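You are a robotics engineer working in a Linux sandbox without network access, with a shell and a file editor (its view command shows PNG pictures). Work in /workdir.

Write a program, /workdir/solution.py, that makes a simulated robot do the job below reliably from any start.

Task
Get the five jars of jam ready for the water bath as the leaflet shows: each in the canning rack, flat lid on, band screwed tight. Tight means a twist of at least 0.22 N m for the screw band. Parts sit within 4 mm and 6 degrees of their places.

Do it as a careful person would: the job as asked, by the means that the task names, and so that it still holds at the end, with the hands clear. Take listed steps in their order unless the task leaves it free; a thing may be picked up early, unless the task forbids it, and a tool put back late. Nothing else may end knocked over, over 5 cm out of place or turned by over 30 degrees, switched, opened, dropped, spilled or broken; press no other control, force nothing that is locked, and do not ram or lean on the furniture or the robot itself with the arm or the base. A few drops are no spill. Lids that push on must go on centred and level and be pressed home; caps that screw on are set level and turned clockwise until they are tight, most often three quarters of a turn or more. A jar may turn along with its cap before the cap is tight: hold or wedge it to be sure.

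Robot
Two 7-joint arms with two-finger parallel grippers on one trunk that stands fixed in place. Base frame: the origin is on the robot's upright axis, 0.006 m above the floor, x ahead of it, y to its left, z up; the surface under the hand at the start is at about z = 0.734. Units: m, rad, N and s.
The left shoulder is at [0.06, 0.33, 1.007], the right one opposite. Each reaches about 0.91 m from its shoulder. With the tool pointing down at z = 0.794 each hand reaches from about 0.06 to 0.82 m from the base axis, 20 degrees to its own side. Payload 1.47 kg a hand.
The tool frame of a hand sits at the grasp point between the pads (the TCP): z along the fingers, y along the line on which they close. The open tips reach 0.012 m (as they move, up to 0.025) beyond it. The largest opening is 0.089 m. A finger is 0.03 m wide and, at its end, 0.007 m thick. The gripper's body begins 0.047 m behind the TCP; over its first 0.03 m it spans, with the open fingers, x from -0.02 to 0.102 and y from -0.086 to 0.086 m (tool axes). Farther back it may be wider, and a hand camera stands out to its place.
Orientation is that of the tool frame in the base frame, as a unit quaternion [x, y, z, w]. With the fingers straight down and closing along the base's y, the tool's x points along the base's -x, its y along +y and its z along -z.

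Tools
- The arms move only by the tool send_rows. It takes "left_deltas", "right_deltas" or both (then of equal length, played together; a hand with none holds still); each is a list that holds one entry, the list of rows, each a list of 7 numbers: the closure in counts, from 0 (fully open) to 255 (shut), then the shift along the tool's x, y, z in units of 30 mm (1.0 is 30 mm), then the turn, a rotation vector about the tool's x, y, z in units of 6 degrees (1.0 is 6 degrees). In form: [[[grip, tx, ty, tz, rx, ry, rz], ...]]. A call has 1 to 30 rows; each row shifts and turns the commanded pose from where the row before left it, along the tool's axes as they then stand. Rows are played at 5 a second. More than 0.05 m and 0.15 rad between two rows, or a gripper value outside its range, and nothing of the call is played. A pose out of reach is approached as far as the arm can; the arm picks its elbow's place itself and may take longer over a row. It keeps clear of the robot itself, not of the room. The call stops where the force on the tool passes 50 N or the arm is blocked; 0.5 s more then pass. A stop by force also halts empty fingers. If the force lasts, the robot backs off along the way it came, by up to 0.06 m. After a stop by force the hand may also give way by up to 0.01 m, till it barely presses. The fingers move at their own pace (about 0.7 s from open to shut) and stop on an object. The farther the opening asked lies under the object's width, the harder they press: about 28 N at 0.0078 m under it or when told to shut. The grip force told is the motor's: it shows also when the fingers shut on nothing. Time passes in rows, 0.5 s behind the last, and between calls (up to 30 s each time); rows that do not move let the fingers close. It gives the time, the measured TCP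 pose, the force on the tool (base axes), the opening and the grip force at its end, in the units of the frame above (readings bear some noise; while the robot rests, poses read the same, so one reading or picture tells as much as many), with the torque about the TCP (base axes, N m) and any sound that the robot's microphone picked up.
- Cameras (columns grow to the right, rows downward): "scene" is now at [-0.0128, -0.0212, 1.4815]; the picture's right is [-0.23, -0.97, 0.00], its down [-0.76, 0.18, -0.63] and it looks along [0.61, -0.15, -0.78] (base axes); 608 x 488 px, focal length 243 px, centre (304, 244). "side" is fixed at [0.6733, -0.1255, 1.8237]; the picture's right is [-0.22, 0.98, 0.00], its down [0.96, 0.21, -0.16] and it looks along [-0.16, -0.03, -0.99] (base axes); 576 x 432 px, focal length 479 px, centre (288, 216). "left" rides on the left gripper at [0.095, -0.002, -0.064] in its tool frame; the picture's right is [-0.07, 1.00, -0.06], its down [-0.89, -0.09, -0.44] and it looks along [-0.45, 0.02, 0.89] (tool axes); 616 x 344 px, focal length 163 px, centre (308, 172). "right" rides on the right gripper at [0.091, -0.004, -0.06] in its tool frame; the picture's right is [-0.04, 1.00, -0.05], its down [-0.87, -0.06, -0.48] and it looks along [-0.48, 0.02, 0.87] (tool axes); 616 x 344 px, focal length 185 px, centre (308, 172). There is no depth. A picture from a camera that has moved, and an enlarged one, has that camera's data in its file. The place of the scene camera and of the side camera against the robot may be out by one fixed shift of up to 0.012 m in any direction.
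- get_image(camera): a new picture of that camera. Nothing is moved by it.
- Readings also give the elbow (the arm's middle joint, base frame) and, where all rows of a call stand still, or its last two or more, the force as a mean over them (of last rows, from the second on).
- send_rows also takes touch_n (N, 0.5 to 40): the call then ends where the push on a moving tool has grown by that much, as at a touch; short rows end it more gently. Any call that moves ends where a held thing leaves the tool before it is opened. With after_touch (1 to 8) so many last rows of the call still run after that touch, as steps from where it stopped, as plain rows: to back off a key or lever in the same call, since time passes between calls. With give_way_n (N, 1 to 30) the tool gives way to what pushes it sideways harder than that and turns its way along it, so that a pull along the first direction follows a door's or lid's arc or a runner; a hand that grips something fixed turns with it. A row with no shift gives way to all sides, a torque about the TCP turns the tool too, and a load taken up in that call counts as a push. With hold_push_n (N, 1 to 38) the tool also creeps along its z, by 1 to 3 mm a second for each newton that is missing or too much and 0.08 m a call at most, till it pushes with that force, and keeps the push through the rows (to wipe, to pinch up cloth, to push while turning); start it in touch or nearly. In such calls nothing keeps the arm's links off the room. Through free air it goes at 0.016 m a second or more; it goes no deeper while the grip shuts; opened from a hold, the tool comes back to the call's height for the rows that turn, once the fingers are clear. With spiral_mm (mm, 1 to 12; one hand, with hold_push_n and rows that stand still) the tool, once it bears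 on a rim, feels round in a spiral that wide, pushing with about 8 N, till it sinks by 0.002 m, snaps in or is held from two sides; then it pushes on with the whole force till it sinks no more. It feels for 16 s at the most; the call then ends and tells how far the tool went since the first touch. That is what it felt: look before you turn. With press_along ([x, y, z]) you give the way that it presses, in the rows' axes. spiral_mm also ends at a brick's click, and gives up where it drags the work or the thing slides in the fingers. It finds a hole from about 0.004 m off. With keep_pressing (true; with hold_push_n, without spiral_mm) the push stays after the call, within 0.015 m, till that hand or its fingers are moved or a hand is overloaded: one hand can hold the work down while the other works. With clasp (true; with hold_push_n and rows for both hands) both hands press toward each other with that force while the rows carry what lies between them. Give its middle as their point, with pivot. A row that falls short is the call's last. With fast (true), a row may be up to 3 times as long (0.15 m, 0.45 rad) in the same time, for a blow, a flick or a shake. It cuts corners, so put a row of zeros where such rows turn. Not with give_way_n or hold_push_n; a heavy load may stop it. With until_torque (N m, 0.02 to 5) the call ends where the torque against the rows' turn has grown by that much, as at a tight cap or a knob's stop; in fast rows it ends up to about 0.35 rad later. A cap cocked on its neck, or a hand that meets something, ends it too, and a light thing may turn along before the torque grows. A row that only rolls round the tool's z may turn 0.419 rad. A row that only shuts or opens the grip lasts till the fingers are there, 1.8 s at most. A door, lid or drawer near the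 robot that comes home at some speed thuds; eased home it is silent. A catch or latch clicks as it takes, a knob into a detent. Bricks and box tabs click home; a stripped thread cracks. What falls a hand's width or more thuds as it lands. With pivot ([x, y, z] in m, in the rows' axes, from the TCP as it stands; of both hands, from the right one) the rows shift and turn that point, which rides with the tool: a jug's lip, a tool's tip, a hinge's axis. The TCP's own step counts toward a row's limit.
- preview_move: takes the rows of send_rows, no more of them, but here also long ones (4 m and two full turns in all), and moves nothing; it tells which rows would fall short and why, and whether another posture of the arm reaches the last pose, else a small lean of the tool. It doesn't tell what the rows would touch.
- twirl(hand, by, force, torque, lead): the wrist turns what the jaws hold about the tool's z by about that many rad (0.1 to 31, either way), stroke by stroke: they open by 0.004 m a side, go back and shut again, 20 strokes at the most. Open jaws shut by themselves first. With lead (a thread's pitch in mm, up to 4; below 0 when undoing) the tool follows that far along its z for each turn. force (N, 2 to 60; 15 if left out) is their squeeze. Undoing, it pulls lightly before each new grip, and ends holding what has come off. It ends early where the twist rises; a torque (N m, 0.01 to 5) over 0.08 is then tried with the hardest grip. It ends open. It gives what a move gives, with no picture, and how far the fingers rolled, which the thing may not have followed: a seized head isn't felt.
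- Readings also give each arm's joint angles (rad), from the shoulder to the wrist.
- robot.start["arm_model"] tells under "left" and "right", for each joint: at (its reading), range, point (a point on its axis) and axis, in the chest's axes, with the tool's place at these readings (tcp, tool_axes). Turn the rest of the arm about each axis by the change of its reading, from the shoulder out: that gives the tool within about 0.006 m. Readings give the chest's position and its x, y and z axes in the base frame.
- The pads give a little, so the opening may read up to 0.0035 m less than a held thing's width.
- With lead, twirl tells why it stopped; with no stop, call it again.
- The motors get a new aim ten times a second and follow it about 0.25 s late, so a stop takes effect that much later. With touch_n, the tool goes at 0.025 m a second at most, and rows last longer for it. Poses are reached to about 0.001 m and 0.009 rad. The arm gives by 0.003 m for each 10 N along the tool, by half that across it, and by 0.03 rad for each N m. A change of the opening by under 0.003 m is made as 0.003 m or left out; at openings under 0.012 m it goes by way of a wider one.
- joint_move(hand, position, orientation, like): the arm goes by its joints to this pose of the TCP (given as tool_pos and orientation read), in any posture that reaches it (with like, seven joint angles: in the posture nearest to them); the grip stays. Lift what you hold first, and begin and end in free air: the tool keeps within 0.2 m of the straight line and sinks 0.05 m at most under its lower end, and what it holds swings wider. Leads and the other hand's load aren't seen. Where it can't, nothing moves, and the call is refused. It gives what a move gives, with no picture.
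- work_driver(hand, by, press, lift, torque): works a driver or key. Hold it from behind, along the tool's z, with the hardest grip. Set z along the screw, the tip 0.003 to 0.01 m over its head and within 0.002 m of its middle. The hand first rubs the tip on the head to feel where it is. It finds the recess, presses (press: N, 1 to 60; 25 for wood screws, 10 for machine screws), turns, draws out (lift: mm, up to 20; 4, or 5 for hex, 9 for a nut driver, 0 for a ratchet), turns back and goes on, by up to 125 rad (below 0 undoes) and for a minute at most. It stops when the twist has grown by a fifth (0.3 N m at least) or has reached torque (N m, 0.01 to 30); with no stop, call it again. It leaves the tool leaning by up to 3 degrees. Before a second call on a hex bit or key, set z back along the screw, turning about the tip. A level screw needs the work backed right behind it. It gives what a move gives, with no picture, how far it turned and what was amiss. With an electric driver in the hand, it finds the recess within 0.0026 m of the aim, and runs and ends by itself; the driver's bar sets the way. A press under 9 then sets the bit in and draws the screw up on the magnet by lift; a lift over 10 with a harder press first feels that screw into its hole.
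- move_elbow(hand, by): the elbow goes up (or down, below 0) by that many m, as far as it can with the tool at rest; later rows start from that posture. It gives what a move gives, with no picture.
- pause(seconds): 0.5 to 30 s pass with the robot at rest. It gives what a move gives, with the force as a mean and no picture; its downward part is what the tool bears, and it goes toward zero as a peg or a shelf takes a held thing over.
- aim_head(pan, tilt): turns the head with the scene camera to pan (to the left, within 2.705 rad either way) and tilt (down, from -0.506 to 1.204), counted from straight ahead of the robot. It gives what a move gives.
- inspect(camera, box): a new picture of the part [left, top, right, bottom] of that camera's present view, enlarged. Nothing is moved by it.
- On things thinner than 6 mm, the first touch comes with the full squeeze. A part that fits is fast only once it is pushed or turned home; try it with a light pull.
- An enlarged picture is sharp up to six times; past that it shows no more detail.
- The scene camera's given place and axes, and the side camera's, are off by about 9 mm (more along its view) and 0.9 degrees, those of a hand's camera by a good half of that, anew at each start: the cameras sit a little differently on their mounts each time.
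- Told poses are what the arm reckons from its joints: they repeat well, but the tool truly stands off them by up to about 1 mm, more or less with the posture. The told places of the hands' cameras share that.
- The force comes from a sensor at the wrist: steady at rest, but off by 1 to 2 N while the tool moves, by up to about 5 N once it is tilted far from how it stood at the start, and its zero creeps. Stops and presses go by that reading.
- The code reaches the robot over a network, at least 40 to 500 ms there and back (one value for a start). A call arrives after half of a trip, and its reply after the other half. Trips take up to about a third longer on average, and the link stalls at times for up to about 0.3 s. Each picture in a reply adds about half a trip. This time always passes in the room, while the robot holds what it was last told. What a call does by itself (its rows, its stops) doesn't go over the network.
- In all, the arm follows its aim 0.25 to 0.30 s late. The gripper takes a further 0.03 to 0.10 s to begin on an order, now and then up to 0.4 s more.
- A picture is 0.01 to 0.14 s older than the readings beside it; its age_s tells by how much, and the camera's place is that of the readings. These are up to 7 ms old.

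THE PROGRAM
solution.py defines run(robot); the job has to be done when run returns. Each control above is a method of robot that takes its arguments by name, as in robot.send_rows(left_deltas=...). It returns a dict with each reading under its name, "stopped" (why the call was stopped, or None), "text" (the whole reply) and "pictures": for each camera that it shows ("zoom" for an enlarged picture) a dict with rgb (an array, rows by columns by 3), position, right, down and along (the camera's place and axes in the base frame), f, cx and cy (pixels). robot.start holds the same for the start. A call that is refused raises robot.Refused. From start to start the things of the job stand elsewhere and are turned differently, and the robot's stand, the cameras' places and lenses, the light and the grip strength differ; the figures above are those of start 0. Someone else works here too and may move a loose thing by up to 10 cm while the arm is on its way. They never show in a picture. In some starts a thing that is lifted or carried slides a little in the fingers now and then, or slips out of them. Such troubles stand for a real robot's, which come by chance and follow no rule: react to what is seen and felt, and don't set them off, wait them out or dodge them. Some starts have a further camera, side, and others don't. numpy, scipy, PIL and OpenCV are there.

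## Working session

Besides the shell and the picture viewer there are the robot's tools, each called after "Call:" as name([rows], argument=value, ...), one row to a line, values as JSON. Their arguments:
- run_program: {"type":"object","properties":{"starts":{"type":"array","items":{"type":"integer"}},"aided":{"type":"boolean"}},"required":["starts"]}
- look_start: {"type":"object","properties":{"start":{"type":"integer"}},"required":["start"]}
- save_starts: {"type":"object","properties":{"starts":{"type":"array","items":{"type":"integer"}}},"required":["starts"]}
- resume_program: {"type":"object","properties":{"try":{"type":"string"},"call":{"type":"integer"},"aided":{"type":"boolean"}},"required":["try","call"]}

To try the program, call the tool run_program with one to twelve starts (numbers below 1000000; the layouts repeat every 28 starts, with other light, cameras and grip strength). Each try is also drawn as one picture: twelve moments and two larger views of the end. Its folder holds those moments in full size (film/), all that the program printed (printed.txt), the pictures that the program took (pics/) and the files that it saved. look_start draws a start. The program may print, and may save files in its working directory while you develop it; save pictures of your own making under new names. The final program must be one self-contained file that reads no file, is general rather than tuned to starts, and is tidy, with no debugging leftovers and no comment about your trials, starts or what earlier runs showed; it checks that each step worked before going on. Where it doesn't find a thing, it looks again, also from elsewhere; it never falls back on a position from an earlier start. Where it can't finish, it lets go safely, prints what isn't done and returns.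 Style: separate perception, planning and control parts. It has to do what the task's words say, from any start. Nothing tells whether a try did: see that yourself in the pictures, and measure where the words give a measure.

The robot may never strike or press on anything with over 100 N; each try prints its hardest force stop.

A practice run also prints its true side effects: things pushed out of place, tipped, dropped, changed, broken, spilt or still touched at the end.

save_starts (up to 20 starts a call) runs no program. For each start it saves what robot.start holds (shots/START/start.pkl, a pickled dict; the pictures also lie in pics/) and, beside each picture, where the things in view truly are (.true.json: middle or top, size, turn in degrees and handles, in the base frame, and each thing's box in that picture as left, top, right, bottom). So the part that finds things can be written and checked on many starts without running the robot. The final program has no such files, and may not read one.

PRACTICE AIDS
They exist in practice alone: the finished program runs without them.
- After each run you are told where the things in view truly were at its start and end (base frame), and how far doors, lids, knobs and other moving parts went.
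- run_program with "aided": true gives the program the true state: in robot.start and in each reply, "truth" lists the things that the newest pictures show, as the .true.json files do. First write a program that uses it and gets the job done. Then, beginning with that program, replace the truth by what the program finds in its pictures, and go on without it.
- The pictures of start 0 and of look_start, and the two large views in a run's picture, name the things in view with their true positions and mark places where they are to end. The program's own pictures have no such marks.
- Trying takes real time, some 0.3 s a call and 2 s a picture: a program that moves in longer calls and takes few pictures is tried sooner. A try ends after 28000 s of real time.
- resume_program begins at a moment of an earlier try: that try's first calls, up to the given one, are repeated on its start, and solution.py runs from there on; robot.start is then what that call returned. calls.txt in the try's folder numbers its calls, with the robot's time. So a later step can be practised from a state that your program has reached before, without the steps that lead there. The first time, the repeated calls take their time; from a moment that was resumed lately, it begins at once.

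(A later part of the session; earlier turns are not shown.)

View /tmp/a.png

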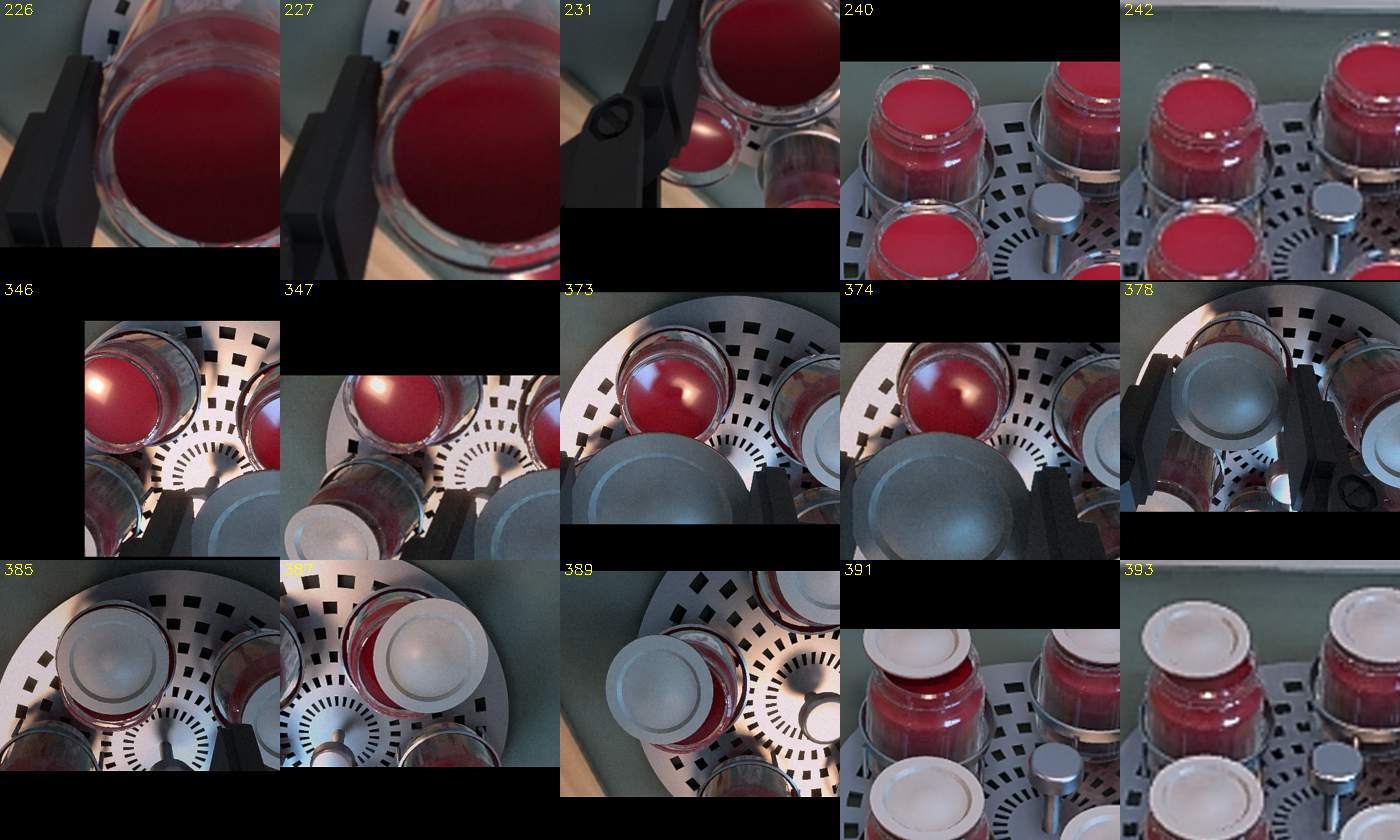

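```bash
cd /workdir && sed -n 110,228p src/1_views.py; cat src/3_model.py; ls dev
```

```text
def dark_spots(picture, step):
    grey = cv2.GaussianBlur(log_colour(picture).mean(2), (0, 0), 0.7)
    return cv2.morphologyEx(grey, cv2.MORPH_BLACKHAT, disc(0.006 / step))


def rack_candidates(view, z):
    """Places within reach where small dark spots crowd as the plate's holes do."""
    grid = Grid((0.55, 0.0), np.array([0.35, 0.5]), 0.002)
    spots = (dark_spots(grid.picture(view, z), grid.step) > 0.25).astype(np.float32)
    plate = disc(0.1 / grid.step)
    crowd = cv2.GaussianBlur(cv2.filter2D(spots, -1, plate / plate.sum()), (0, 0), 0.006 / grid.step)
    summits = crowd * (crowd == cv2.dilate(crowd, disc(0.02 / grid.step)))
    places = [grid.place(cell, z) for cell in peaks(summits, 0.05 / grid.step, 6, 0.03)]
    return sorted(places, key=lambda place: level_distance(place, view.pose.p))


def hole_pixels(view, centre):
    """Pixel positions of all hole-like spots round the rack's supposed centre."""
    grid = Grid(centre, 0.15, 0.0006)
    spots = dark_spots(grid.picture(view, centre[2]), grid.step)
    mask = (spots > 0.35) & (spots > 0.5 * cv2.dilate(spots, disc(5)))
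    _, _, stats, middles = cv2.connectedComponentsWithStats(mask.astype(np.uint8))
    area = stats[:, cv2.CC_STAT_AREA] * grid.step ** 2
    span = stats[:, [cv2.CC_STAT_WIDTH, cv2.CC_STAT_HEIGHT]].max(1) * grid.step
    keep = (area > 5e-6) & (span < 0.0145) & (area > 0.2 * span ** 2)
    return view.project(grid.place(middles[keep, ::-1], centre[2]))


def match_pattern(view, pixels, centre, scales, reach):
    """The rack whose holes best fit the spots; its yaw is known up to one hole."""
    spots = view.on_plane(pixels, centre[2])
    spots = (spots[:, 0] + 1j * spots[:, 1]).astype(np.complex64)
    pitch = HOLE_RADII[1] - HOLE_RADII[0]
    best = (0.0, Rack(centre, 0.0, 1.0))
    for half, step in ((reach, 0.0015), (0.0015, 0.0003)):
        places = Grid(best[1].centre, half, step).points(centre[2]).reshape(-1, 3)
        offsets = spots - (places[:, :1] + 1j * places[:, 1:2]).astype(np.complex64)
        radii, phases = np.abs(offsets), np.exp(1j * HOLES_PER_CIRCLE * np.angle(offsets))
        for scale in scales:
            circles = (radii / scale - HOLE_RADII[0]) / pitch
            inside = (circles > -0.5) & (circles < len(HOLE_RADII) - 0.5)
            votes = (phases * (inside * np.cos(np.pi * circles) ** 3)).sum(1)
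            top = np.abs(votes).argmax()
            if abs(votes[top]) > best[0]:
                yaw = np.angle(votes[top]) / HOLES_PER_CIRCLE - HOLE_PHASE
                best = (abs(votes[top]), Rack(places[top], float(yaw), float(scale)))
    return best[1]


def nearest_yaw(yaw, near, period):
    return near + (yaw - near + period / 2) % period - period / 2


@dataclass
class Sighting:
    """Holes of the plate in one view: their numbers and their pixel positions."""
    view: View
    holes: np.ndarray
    pixels: np.ndarray
    rack: Rack

    def misfit(self, rack, view):
        return (view.on_plane(self.pixels, rack.centre[2]) - rack.holes()[self.holes])[:, :2]


def sight_rack(view, guess, scales=(1.0,), reach=0.02):
    """Tell the plate's holes apart in a view; None if the pattern isn't there."""
    pixels = hole_pixels(view, guess.centre)
    if len(pixels) < 15:
        return None
    rack = match_pattern(view, pixels, guess.centre, guess.scale * np.asarray(scales), reach)
    rack.yaw = nearest_yaw(rack.yaw, guess.yaw, 2 * np.pi / HOLES_PER_CIRCLE)
    model = rack.holes()[:, :2]
    spots = np.c_[view.on_plane(pixels, rack.centre[2])[:, :2], np.ones(len(pixels))]
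    tree, warp = cKDTree(model), np.eye(3)[:, :2]
    for limit in (0.0025, 0.0015, 0.0009, 0.0007):
        distance, holes = tree.query(spots @ warp)
        good = distance < limit
        if good.sum() < max(15, 0.2 * len(pixels)):
            return None
        warp = np.linalg.lstsq(spots[good], model[holes[good]], rcond=None)[0]
    return Sighting(view, holes[good], pixels[good], rack)


def calibrate(sightings, guess):
    """Solve for the rack and for each camera's mounting error together."""
    cameras = sorted({sighting.view.camera for sighting in sightings})
    spread = [np.repeat([0.012, 0.012] if camera == "scene" else [0.005, 0.008], 3) for camera in cameras]
    spread = np.concatenate(spread + [np.repeat([0.0004, 0.0012], 3)] * len(sightings))

    def unpack(x):
        rack = Rack(guess.centre + 0.01 * x[:3], guess.yaw + 0.01 * x[3], guess.scale + 0.01 * x[4])
        errors = (x[5:] * spread).reshape(-1, 6)
        return rack, dict(zip(cameras, errors)), errors[len(cameras):]

    def residuals(x):
        rack, mounts, plays = unpack(x)
        misfits = [s.misfit(rack, s.view.corrected(mounts[s.view.camera] + play)).ravel() / 0.0005
                   for s, play in zip(sightings, plays)]
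        return np.concatenate(misfits + [x[5:]])

    return unpack(least_squares(residuals, np.zeros(5 + len(spread)), method="lm", xtol=1e-4).x)[:2]


def find_rings(views, rack):
    """The rack turned by whole holes so that its rings lie on edges in the views."""
    angles = np.linspace(0, 2 * np.pi, 90, endpoint=False)
    step = 2 * np.pi / HOLES_PER_CIRCLE
    choices = [replace(rack, yaw=rack.yaw + step * k) for k in range(-3, 3)]
    scores = np.zeros(len(choices))
    for view in views:
        grey = cv2.GaussianBlur(log_colour(view.rgb).mean(2), (0, 0), 0.7)
        for k, choice in enumerate(choices):
            radii = RING_RADIUS * rack.scale + np.linspace(-0.002, 0.001, 7)
            for ring in range(COUNT):
                middle = choice.seat(ring) + UP * RING_HEIGHT * rack.scale
                across = sample(grey, view.project(middle + radii[:, None, None] * heading(angles)))
                scores[k] += np.minimum(np.ptp(across, axis=0), 0.25).mean()
    return choices[scores.argmax()]


# =============================================================================
# Planning: what the arms reach and what is in their way
# =============================================================================

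class Kinematics:
    """One arm's geometry. Joint angles come as rows of seven, one row for each pose."""

    def __init__(self, model, chest):
        self.zero = np.array(model["at"])
        self.low, self.high = np.array(model["range"]).T
        self.points = chest.apply(model["point"])
        self.axes = np.array([chest.R @ unit(axis) for axis in model["axis"]])
        self.tool = chest @ Pose(np.array(model["tcp"]), turn(rotvec(np.array(model["tool_axes"]).T)))
        self.shoulder = self.points[0]
        self.roll_sign = np.sign(self.axes[6] @ self.tool.R[:, 2])
        self.length = np.linalg.norm(np.diff(self.points[[0, 3, 4]], axis=0), axis=1).sum()

    def forward(self, angles):
        """The tool's poses, and a point on and the direction of each joint's axis."""
        link, points, axes = Pose(np.zeros((len(angles), 3)), np.eye(3)), [], []
        for point, axis, change in zip(self.points, self.axes, (angles - self.zero).T):
            points.append(link.apply(point))
            axes.append(link.R @ axis)
            R = about(axis, change)
            link = link @ Pose(point - R @ point, R)
        return link @ self.tool, np.stack(points, 1), np.stack(axes, 1)

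    def elbow_up(self, goals, wrist=0.0):
        """Rough postures for the goals, with the forearm rolled by the given angle."""
        angles = np.tile([0.0, 0.25, 0.0, 1.7, wrist, 1.2, 0.0], (len(goals), 1))
        angles[:, 0] = self.axes[0, 2] * azimuth((goals.p - 0.25 * goals.R[:, :, 2] - self.shoulder).T)
        return angles

    def solve(self, goals, near=None):
        """Postures for the goals, and their costs: infinite where out of reach."""
        angles = self.elbow_up(goals) if near is None else near
        for _ in range(14):
            tool, points, axes = self.forward(angles)
            rest = tool.R.swapaxes(1, 2) @ goals.R
            roll = np.arctan2(rest[:, 1, 0] - rest[:, 0, 1], rest[:, 0, 0] + rest[:, 1, 1])
            miss = np.c_[goals.p - tool.p, 0.2 * rotvec(goals.R @ (tool.R @ about(UP, roll)).swapaxes(1, 2))]
            rates = np.concatenate([np.cross(axes, tool.p[:, None] - points), 0.2 * axes], 2)
            change = rates @ np.linalg.solve(rates.swapaxes(1, 2) @ rates + 1e-4 * np.eye(6), miss[..., None])
            angles = angles + change[..., 0] / np.maximum(1.0, np.abs(change).max(1) / 0.4)
            angles[:, 6] = wrap(angles[:, 6] + self.roll_sign * roll)
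        span = np.linalg.norm(points[:, 4] - self.shoulder, axis=1)
        leeway = np.minimum(angles - self.low, self.high - angles)
        cost = (penalty(self.length - span, 0.015, 0.06) + penalty(span, 0.17, 0.28)
                + penalty(leeway[:, :6].min(1), 0.1, 0.4) + penalty(leeway[:, 6], 0.3, 0.8)
                + penalty(np.hypot(*points[:, 3, :2].T) - TRUNK_RADIUS, 0.0, 0.04))
        return angles, np.where(np.linalg.norm(miss, axis=1) < 0.001, cost, np.inf)


def penalty(margin, least, enough):
    """0 for an ample margin, rising to 1 at the least one, infinite below it."""
    return np.where(margin < least, np.inf, np.clip((enough - margin) / (enough - least), 0, 1) ** 2)


def tip_length(opening):
    """How far the fingertips reach beyond the tool point."""
    return np.interp(opening, [0.0, 0.042, 0.054, 0.072, 0.089], [0.025, 0.0233, 0.0215, 0.018, 0.012])


def box_distance(points, low, high):
    outside = np.maximum(low - points, points - high)
    return np.linalg.norm(np.maximum(outside, 0), axis=-1) + np.minimum(outside.max(-1), 0)


class Shape:
    """A hand as boxes in its tool frame, with the fingers anywhere between two openings."""

    def __init__(self, camera, narrow, wide):
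        tip, inner, outer = tip_length(narrow), narrow / 2, wide / 2
        finger = np.array([[[-PAD_HALF_WIDTH, inner, tip - 0.04], [PAD_HALF_WIDTH, outer + 0.0075, tip]],
                           [[-0.009, inner, tip - 0.045], [0.009, outer + 0.0135, tip - 0.009]],
                           [[-0.018, inner, tip - 0.062], [0.018, outer + 0.026, tip - 0.04]],
                           [[-0.012, inner, tip - 0.095], [0.012, outer + 0.046, tip - 0.06]]])
        body = np.array([[[-0.028, -0.053, -0.09], [0.028, 0.053, -0.047]],
                         [[-0.038, -0.053, -0.16], [0.038, 0.053, -0.09]],
                         [[-0.057, -0.028, -0.122], [-0.028, 0.028, -0.083]],
                         [[-0.043, -0.058, -0.3], [0.043, 0.058, -0.16]],
                         [[0.03, -0.008, -0.135], [camera[0], 0.008, camera[2] - 0.02]],
                         camera + np.array([[-0.015, -0.015, -0.04], [0.025, 0.015, 0.002]])])
        body += np.array([-0.004, 0.004])[:, None]
        self.boxes = np.vstack([finger, np.sort(finger * [1, -1, 1], axis=1), body])
        spacings = [0.007, 0.007, 0.02, 0.02] * 2 + [0.025] * len(body)
        self.points = np.vstack([self.skin(*box, spacing) for box, spacing in zip(self.boxes, spacings)])

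    @staticmethod
    def skin(low, high, spacing):
        sides = [np.linspace(a, b, int(np.ceil((b - a) / spacing)) + 1) for a, b in zip(low, high)]
        points = np.stack(np.meshgrid(*sides), -1).reshape(-1, 3)
        return points[((points == low) | (points == high)).sum(1) >= 2]

    def distance(self, points):
        return min(box_distance(points, *box).min() for box in self.boxes)


class Obstacles:
    """The things on the table as upright cylinders, with the leaflet and the ground."""

    def __init__(self, rack, parts, leaflet, ground):
        self.rack, self.leaflet, self.ground = rack, leaflet, ground
        tops = [(rack.centre, PLATE_RADIUS), (rack.centre + UP * KNOB_HEIGHT * rack.scale, KNOB_RADIUS)]
        tops += [(rack.seat(ring) + UP * RING_HEIGHT * rack.scale, RING_RADIUS) for ring in range(COUNT)]
        for part in parts:
            steps = JAR_PROFILE if part.kind == "jar" else [(RADIUS[part.kind], 0.0)]
            highest = part.top + UP * part.radius * np.sin(part.tilt)
            tops += [(highest - part.axis * depth * rack.scale, radius) for radius, depth in steps]
        self.cylinders = [(top, radius * rack.scale) for top, radius in tops]

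    def to_leaflet(self, points):
        if self.leaflet is None:
            return np.full(np.shape(points)[:-1], np.inf)
        width, length = LEAFLET_SIZE
        return box_distance(self.leaflet.inverse().apply(points), [0.0, -width / 2, -0.1], [0.3, width / 2, length])

    def clearance(self, points):
        """For each row of points, the least distance from anything but the ground."""
        least = np.minimum(self.to_leaflet(points).min(1) - 0.01, 0.03)
        for top, radius in self.cylinders:
            rows, columns = np.nonzero(points[..., 2] < top[2] + 0.03)
            offsets = points[rows, columns] - top
            np.minimum.at(least, rows, np.maximum(np.hypot(offsets[:, 0], offsets[:, 1]) - radius, offsets[:, 2]))
        return least

    def cost(self, poses, shape):
        """How tight the poses are for the hand; far to the sides there may be walls."""
        points = poses.apply(shape.points)
        aside = np.maximum(np.abs(points[..., 1] - self.rack.centre[1]).max(1) - 0.5, 0)
        height = (points[..., 2] - self.ground.height(points)).min(1)
        return 2 * penalty(self.clearance(points), 0.0005, 0.012) + 3 * penalty(height, -0.0015, 0.002) + 15 * aside


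# =============================================================================
# Planning: holds, strokes and paths
# =============================================================================

YAWS = np.radians(np.arange(0, 360, 10))
LEANS = np.radians([0, 8, 16, 24, 32, -8, -16])
# For what lies far out or flat on the ground, the pads take hold with their lowest corners.
CORNER_LEANS = np.radians([20, 36, 46, 56])
# How far the fingertips go under a part's top, the preferred depth first.
DEPTHS = {"jar": (0.031,), "lid": (0.0045, 0.0028), "band": (0.012, 0.009, 0.006)}
LEAST_DEPTH = {"jar": 0.0235, "lid": 0.0025, "band": 0.004}
# How much wider than a part the jaws open, on the table and in the rack.
WIDE, SNUG = 0.018, 0.009


def pointing(lean):
    """The tool's axes, fingers down and camera ahead, with the wrist leaning back."""
    return about(Y, -lean) @ np.diag([1.0, -1.0, -1.0])


def hold_at(part, lean, depth, edge=0.0):
    """The tool in the part's frame when that point of the fingertips' edge is so far under the top."""
    R = pointing(lean)
    return Pose(-UP * depth - R @ [edge, 0.0, tip_length(2 * part.radius)], R)


def holds_of(part):
    """The ways to hold a part, with what each costs."""
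    for lean in LEANS:
        for depth in DEPTHS[part.kind]:
            if part.kind != "lid":
                depth -= PAD_HALF_WIDTH * abs(np.sin(lean)) / part.scale
            if depth >= LEAST_DEPTH[part.kind]:
                yield hold_at(part, lean, depth * part.scale), abs(lean) + 200 * (DEPTHS[part.kind][0] - depth)
    for lean, depth in product(CORNER_LEANS, DEPTHS[part.kind][:2]):
        yield hold_at(part, lean, depth * part.scale, -PAD_HALF_WIDTH), 5 + lean + 200 * (DEPTHS[part.kind][0] - depth)


def around(part, hold, yaws=YAWS):
    """The tool's poses for a hold, all round the part's axis."""
    return Pose(part.top, tilt_to(part.axis) @ about(UP, yaws)) @ hold


def aligned(pose, held, place):
    """The tool pose nearest to this one that has the held part upright at its place."""
    R = tilt_to(pose.R @ held.axis).T @ pose.R
    return Pose(place.top - R @ held.top, R)


def between(start, goal, step):
    """Evenly spaced poses up to the goal."""
    rest = rotvec(start.R.T @ goal.R)
    count = max(np.linalg.norm(goal.p - start.p) / step, np.linalg.norm(rest) / TURN_STEP, 1)
    shares = np.linspace(0, 1, int(np.ceil(count)) + 1)[1:]
    return Pose(start.p + np.outer(shares, goal.p - start.p), start.R @ about(rest, shares))


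@dataclass
class Twist:
    """Where the turning hand holds a band while the other one presses on the lid."""
    hand: str
    band: Part
    grip: Pose
    ready: Pose
    approach: Pose
    press: Pose
    posture: np.ndarray

    @property
    def along(self):
        """The level direction in which the pressing fingers point."""
        return heading(azimuth(self.press.R[:, 2]))

    def at(self, top):
        """The same with the band's top at another place."""
        poses = (pose.shifted(top - self.band.top) for pose in (self.grip, self.ready, self.approach, self.press))
        return Twist(self.hand, replace(self.band, top=top), *poses, self.posture)


class Planner:
    def __init__(self, kinematics, cameras):
        self.kinematics, self.cameras = kinematics, cameras

    def shape(self, hand, part, spare):
        return Shape(self.cameras[hand], 2 * part.radius, 2 * part.radius + spare)

    def rate(self, hand, poses, shape, obstacles):
        """The cost of working at each pose, coming from above, and the wrist's roll there."""
        height = obstacles.rack.table + CARRY_HEIGHT
        angles, cost = self.kinematics[hand].solve(poses.shifted(np.outer(height - poses.p[:, 2], UP)))
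        fit = np.isfinite(cost)
        if fit.any():
            cost[fit] += obstacles.cost(poses[fit], shape)
        return cost, angles[:, 6]

    def hold_costs(self, hand, part, spare, obstacles):
        """For each way to hold the part, the cost of the best pose that holds it so."""
        if level_distance(part.top, self.kinematics[hand].shoulder) > 0.92:
            return np.array([np.inf for _ in holds_of(part)])
        shape = self.shape(hand, part, spare)
        poses = Pose.join([around(part, hold, YAWS[::2]) for hold, _ in holds_of(part)])
        return self.rate(hand, poses, shape, obstacles)[0].reshape(-1, len(YAWS[::2])).min(1)

    def transfer(self, parts, places, obstacles_without, busy):
        """Which hand takes which part to which place next, so that all can be served."""
        own = np.array([cost for _, cost in holds_of(parts[0])])
        picks, puts = (np.array([[self.hold_costs(hand, part, spare, obstacles_without(part)) for hand in HANDS]
                                 for part in group]) for group, spare in ((parts, WIDE), (places, SNUG)))
        costs = (picks[:, None] + puts[None] + own).min(3) + [[[3 * part.failures]] for part in parts]
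        pairs = list(zip(*linear_sum_assignment(np.minimum(costs.min(2), 50.0))))
        change = [0.0 if hand == busy else 0.2 for hand in HANDS]
        cost, i, j, h = min((costs[i, j, h] + change[h], i, j, h) for i, j in pairs for h in (0, 1))
        if not np.isfinite(cost):
            raise Mishap(f"no hand can bring a {parts[0].kind} to the rack")
        return HANDS[h], i, j, puts[j, h] + own

    def best_pose(self, hand, part, holds, spare, obstacles, roll):
        """The cheapest pose for any of the holds (with their costs), near the wrist's present roll."""
        poses = Pose.join([around(part, hold) for hold, _ in holds])
        cost, rolls = self.rate(hand, poses, self.shape(hand, part, spare), obstacles)
        cost += np.repeat([extra for _, extra in holds], len(YAWS)) + 0.06 * np.abs(rolls - roll)
        if not np.isfinite(cost.min()):
            raise Mishap(f"the {hand} hand has no room at the {part.kind}")
        return poses[cost.argmin()]

    def stroke(self, hand, band, holds, obstacles):
        """The start and the angle of the longest clockwise turn, for the first hold that turns well."""
        strokes = []
        for rank, hold in enumerate(holds):
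            poses = around(band, hold, -YAWS)
            cost, rolls = self.rate(hand, poses, self.shape(hand, band, SNUG), obstacles)
            free = np.isfinite(cost + np.roll(cost, -1)) & (np.abs(np.roll(rolls, -1) - rolls) < 1.0)
            angles = YAWS[[np.roll(free, -start).argmin() for start in range(len(YAWS))]]
            strokes.append((min(angles.max(), 3.5) - 0.2 * rank, poses[angles.argmax()], angles.max()))
        _, start, angle = max(strokes, key=lambda stroke: stroke[0])
        if angle < 0.15:
            raise Mishap(f"the {hand} hand has no room to turn the band")
        return start, angle

    def twists(self, band, obstacles):
        """The ways to tighten a band with two hands, the best first."""
        options = []
        for hand, lean, slope, skew in product(HANDS, *np.radians([[16, 23, 30], [24, 30, 36], [0, -10, 10]])):
            other = OTHER[hand]
            turner, presser = self.shape(hand, band, SNUG), Shape(self.cameras[other], PRESS_OPENING, PRESS_OPENING)
            hold = hold_at(band, -lean, DEPTHS["band"][0] * band.scale).swung(UP, skew)
            R = pointing(np.pi / 2 - slope)
            touch = Pose(-UP * LID_RECESS * band.scale - R @ [-PAD_HALF_WIDTH, 0, tip_length(PRESS_OPENING)], R)
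            pressing = np.vstack([touch.shifted(beyond * X).apply(presser.points) for beyond, _, _ in PRESSES])
            gap = min(turner.distance(hold.swung(UP, swing).inverse().apply(pressing))
                      for swing in (-TWIST_STROKE / 2, TWIST_STROKE / 2))
            if gap < 0:
                continue
            grips = around(band, hold, YAWS + TWIST_STROKE / 2)
            ways_in = [around(band, touch.shifted(-back * X + up * UP))
                       for back, up in ((0.10, 0.08), (0.04, 0.02), (0.0, 0.0))]
            cost = (obstacles.cost(ways_in[-1], presser) + penalty(gap, 0.0, 0.006)
                    + penalty(-SIDE[other] * np.sin(YAWS), 0.3, 0.9) + lean + 3 * slope + 2 * abs(skew))
            for poses in (grips, grips.swung(band.top, -TWIST_STROKE)):
                cost += self.kinematics[hand].solve(poses.shifted(HOVER * UP))[1] + obstacles.cost(poses, turner)
            for poses in ways_in[::-2]:
                angles, strain = self.kinematics[other].solve(poses, self.kinematics[other].elbow_up(poses, 0.9))
                cost += strain + penalty(angles[:, 5], 0.4, 0.9)
            options += [(cost[k], Twist(hand, band, grips[k], *(poses[k] for poses in ways_in), angles[k]))
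                        for k in np.flatnonzero(np.isfinite(cost))]
        return [twist for _, twist in sorted(options, key=lambda option: option[0])]

    def detour(self, hand, start, goal, obstacles):
        """The postures, if any, that an arm must pass between two postures in free air to keep clear of things."""
        kinematics, skin = self.kinematics[hand], Shape(self.cameras[hand], 0.05, 0.08).points

        def is_clear(postures, margin):
            poses = kinematics.forward(np.vstack([np.linspace(a, b, 15) for a, b in zip(postures, postures[1:])]))[0]
            room = obstacles.to_leaflet(poses.apply(skin)).min(1) if obstacles else np.ones(2)
            heights = poses.p[:, 2]
            return heights.min() > heights[[0, -1]].min() - 0.008 and room.min() > min(*room[[0, -1]], margin) - 0.003

        for margin in (0.03, 0.015):
            if is_clear([start, goal], margin):
                return []
            for back, up, shares in product(np.arange(5) * 0.04, (0.02, 0.05, 0.09), ([0.5], [0.1], [0.9], [0.1, 0.9])):
                near = start + np.outer(shares, goal - start)
                detour, cost = kinematics.solve(kinematics.forward(near)[0].shifted(up * UP - back * X), near)
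                if np.isfinite(cost).all() and is_clear([start, *detour, goal], margin):
                    return detour
        raise NoWay(f"there is no clear way for the {hand} hand")

    def lookouts(self, hand, point, obstacles, attitudes):
        """Poses in reach from which the hand's camera sees the point, turned and tilted as asked."""
        kinematics, shape = self.kinematics[hand], Shape(self.cameras[hand], 0.05, 0.089)
        outward = about(UP, azimuth(point - kinematics.shoulder))
        for yaw, back, aside in attitudes:
            R = outward @ turn([aside, -back, 0.0]) @ about(UP, yaw) @ pointing(0.0)
            place = point - 0.12 * R[:, 2] - 0.03 * R[:, 0]
            place[2] = obstacles.rack.table + CARRY_HEIGHT
            poses = Pose(place - np.outer(np.arange(0, 0.16, 0.01), outward[:, 0]), R)
            good = (kinematics.solve(poses)[1] < 1.5) & (obstacles.clearance(poses.apply(shape.points)) > 0.025)
            if good.any():
                yield poses[good.argmax()]

    def side_lookouts(self, hand, pose, obstacles):
        """The pose rolled so that the hand's camera looks from another side, if there is room for that."""
        (angles,), _ = self.kinematics[hand].solve(pose[None])
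        for change in np.array([-0.9, 0.9, -0.5, 0.5]) * np.copysign(1.0, angles[6]):
            rolled = Pose(pose.p, pose.R @ about(UP, change * self.kinematics[hand].roll_sign))
            room = obstacles.clearance(rolled[None].apply(Shape(self.cameras[hand], 0.05, 0.089).points))
            if abs(angles[6] + change) < 2.7 and room[0] > 0.02:
                return [rolled]
        return []

    def park(self, hand):
        """High and to its own side, out of the head camera's way."""
        return Pose(np.array([0.33, 0.38 * SIDE[hand], 1.12]), about(UP, -0.5 * SIDE[hand]) @ pointing(0.0))
ab.py
ab2.py
ab3.py
at.py
base.py
cal.pkl
e1.py
e2.py
e3.py
e4.py
e5.py
e6.py
e7.py
e8.py
ed.py
fits.pkl
grid.py
harness.py
haz.py
jam.py
lib.py
lid3.py
lidyaw.py
play.py
press.py
qstat.py
r1.py
rackmove.py
rels.py
show.py
slides.py
sol.py
steps.py
strokes.py
t.py
t_cand.py
t_fit.py
t_gap.py
t_held.py
t_leaf.py
t_map.py
t_plan.py
t_rack.py
t_ref.py
t_res.py
t_ring.py
t_ring2.py
t_stereo.py
t_survey.py
t_tex.py
t_twist.py
t_twist2.py
total.py
total2.py
v1.py
v2.py
v3.py
x_ab.py
x_bypass.py
x_clean.py
x_dither.py
x_jars.py
x_top.py
x_torque.py
x_unlock.py
x_wedge.py
yaws.py
```

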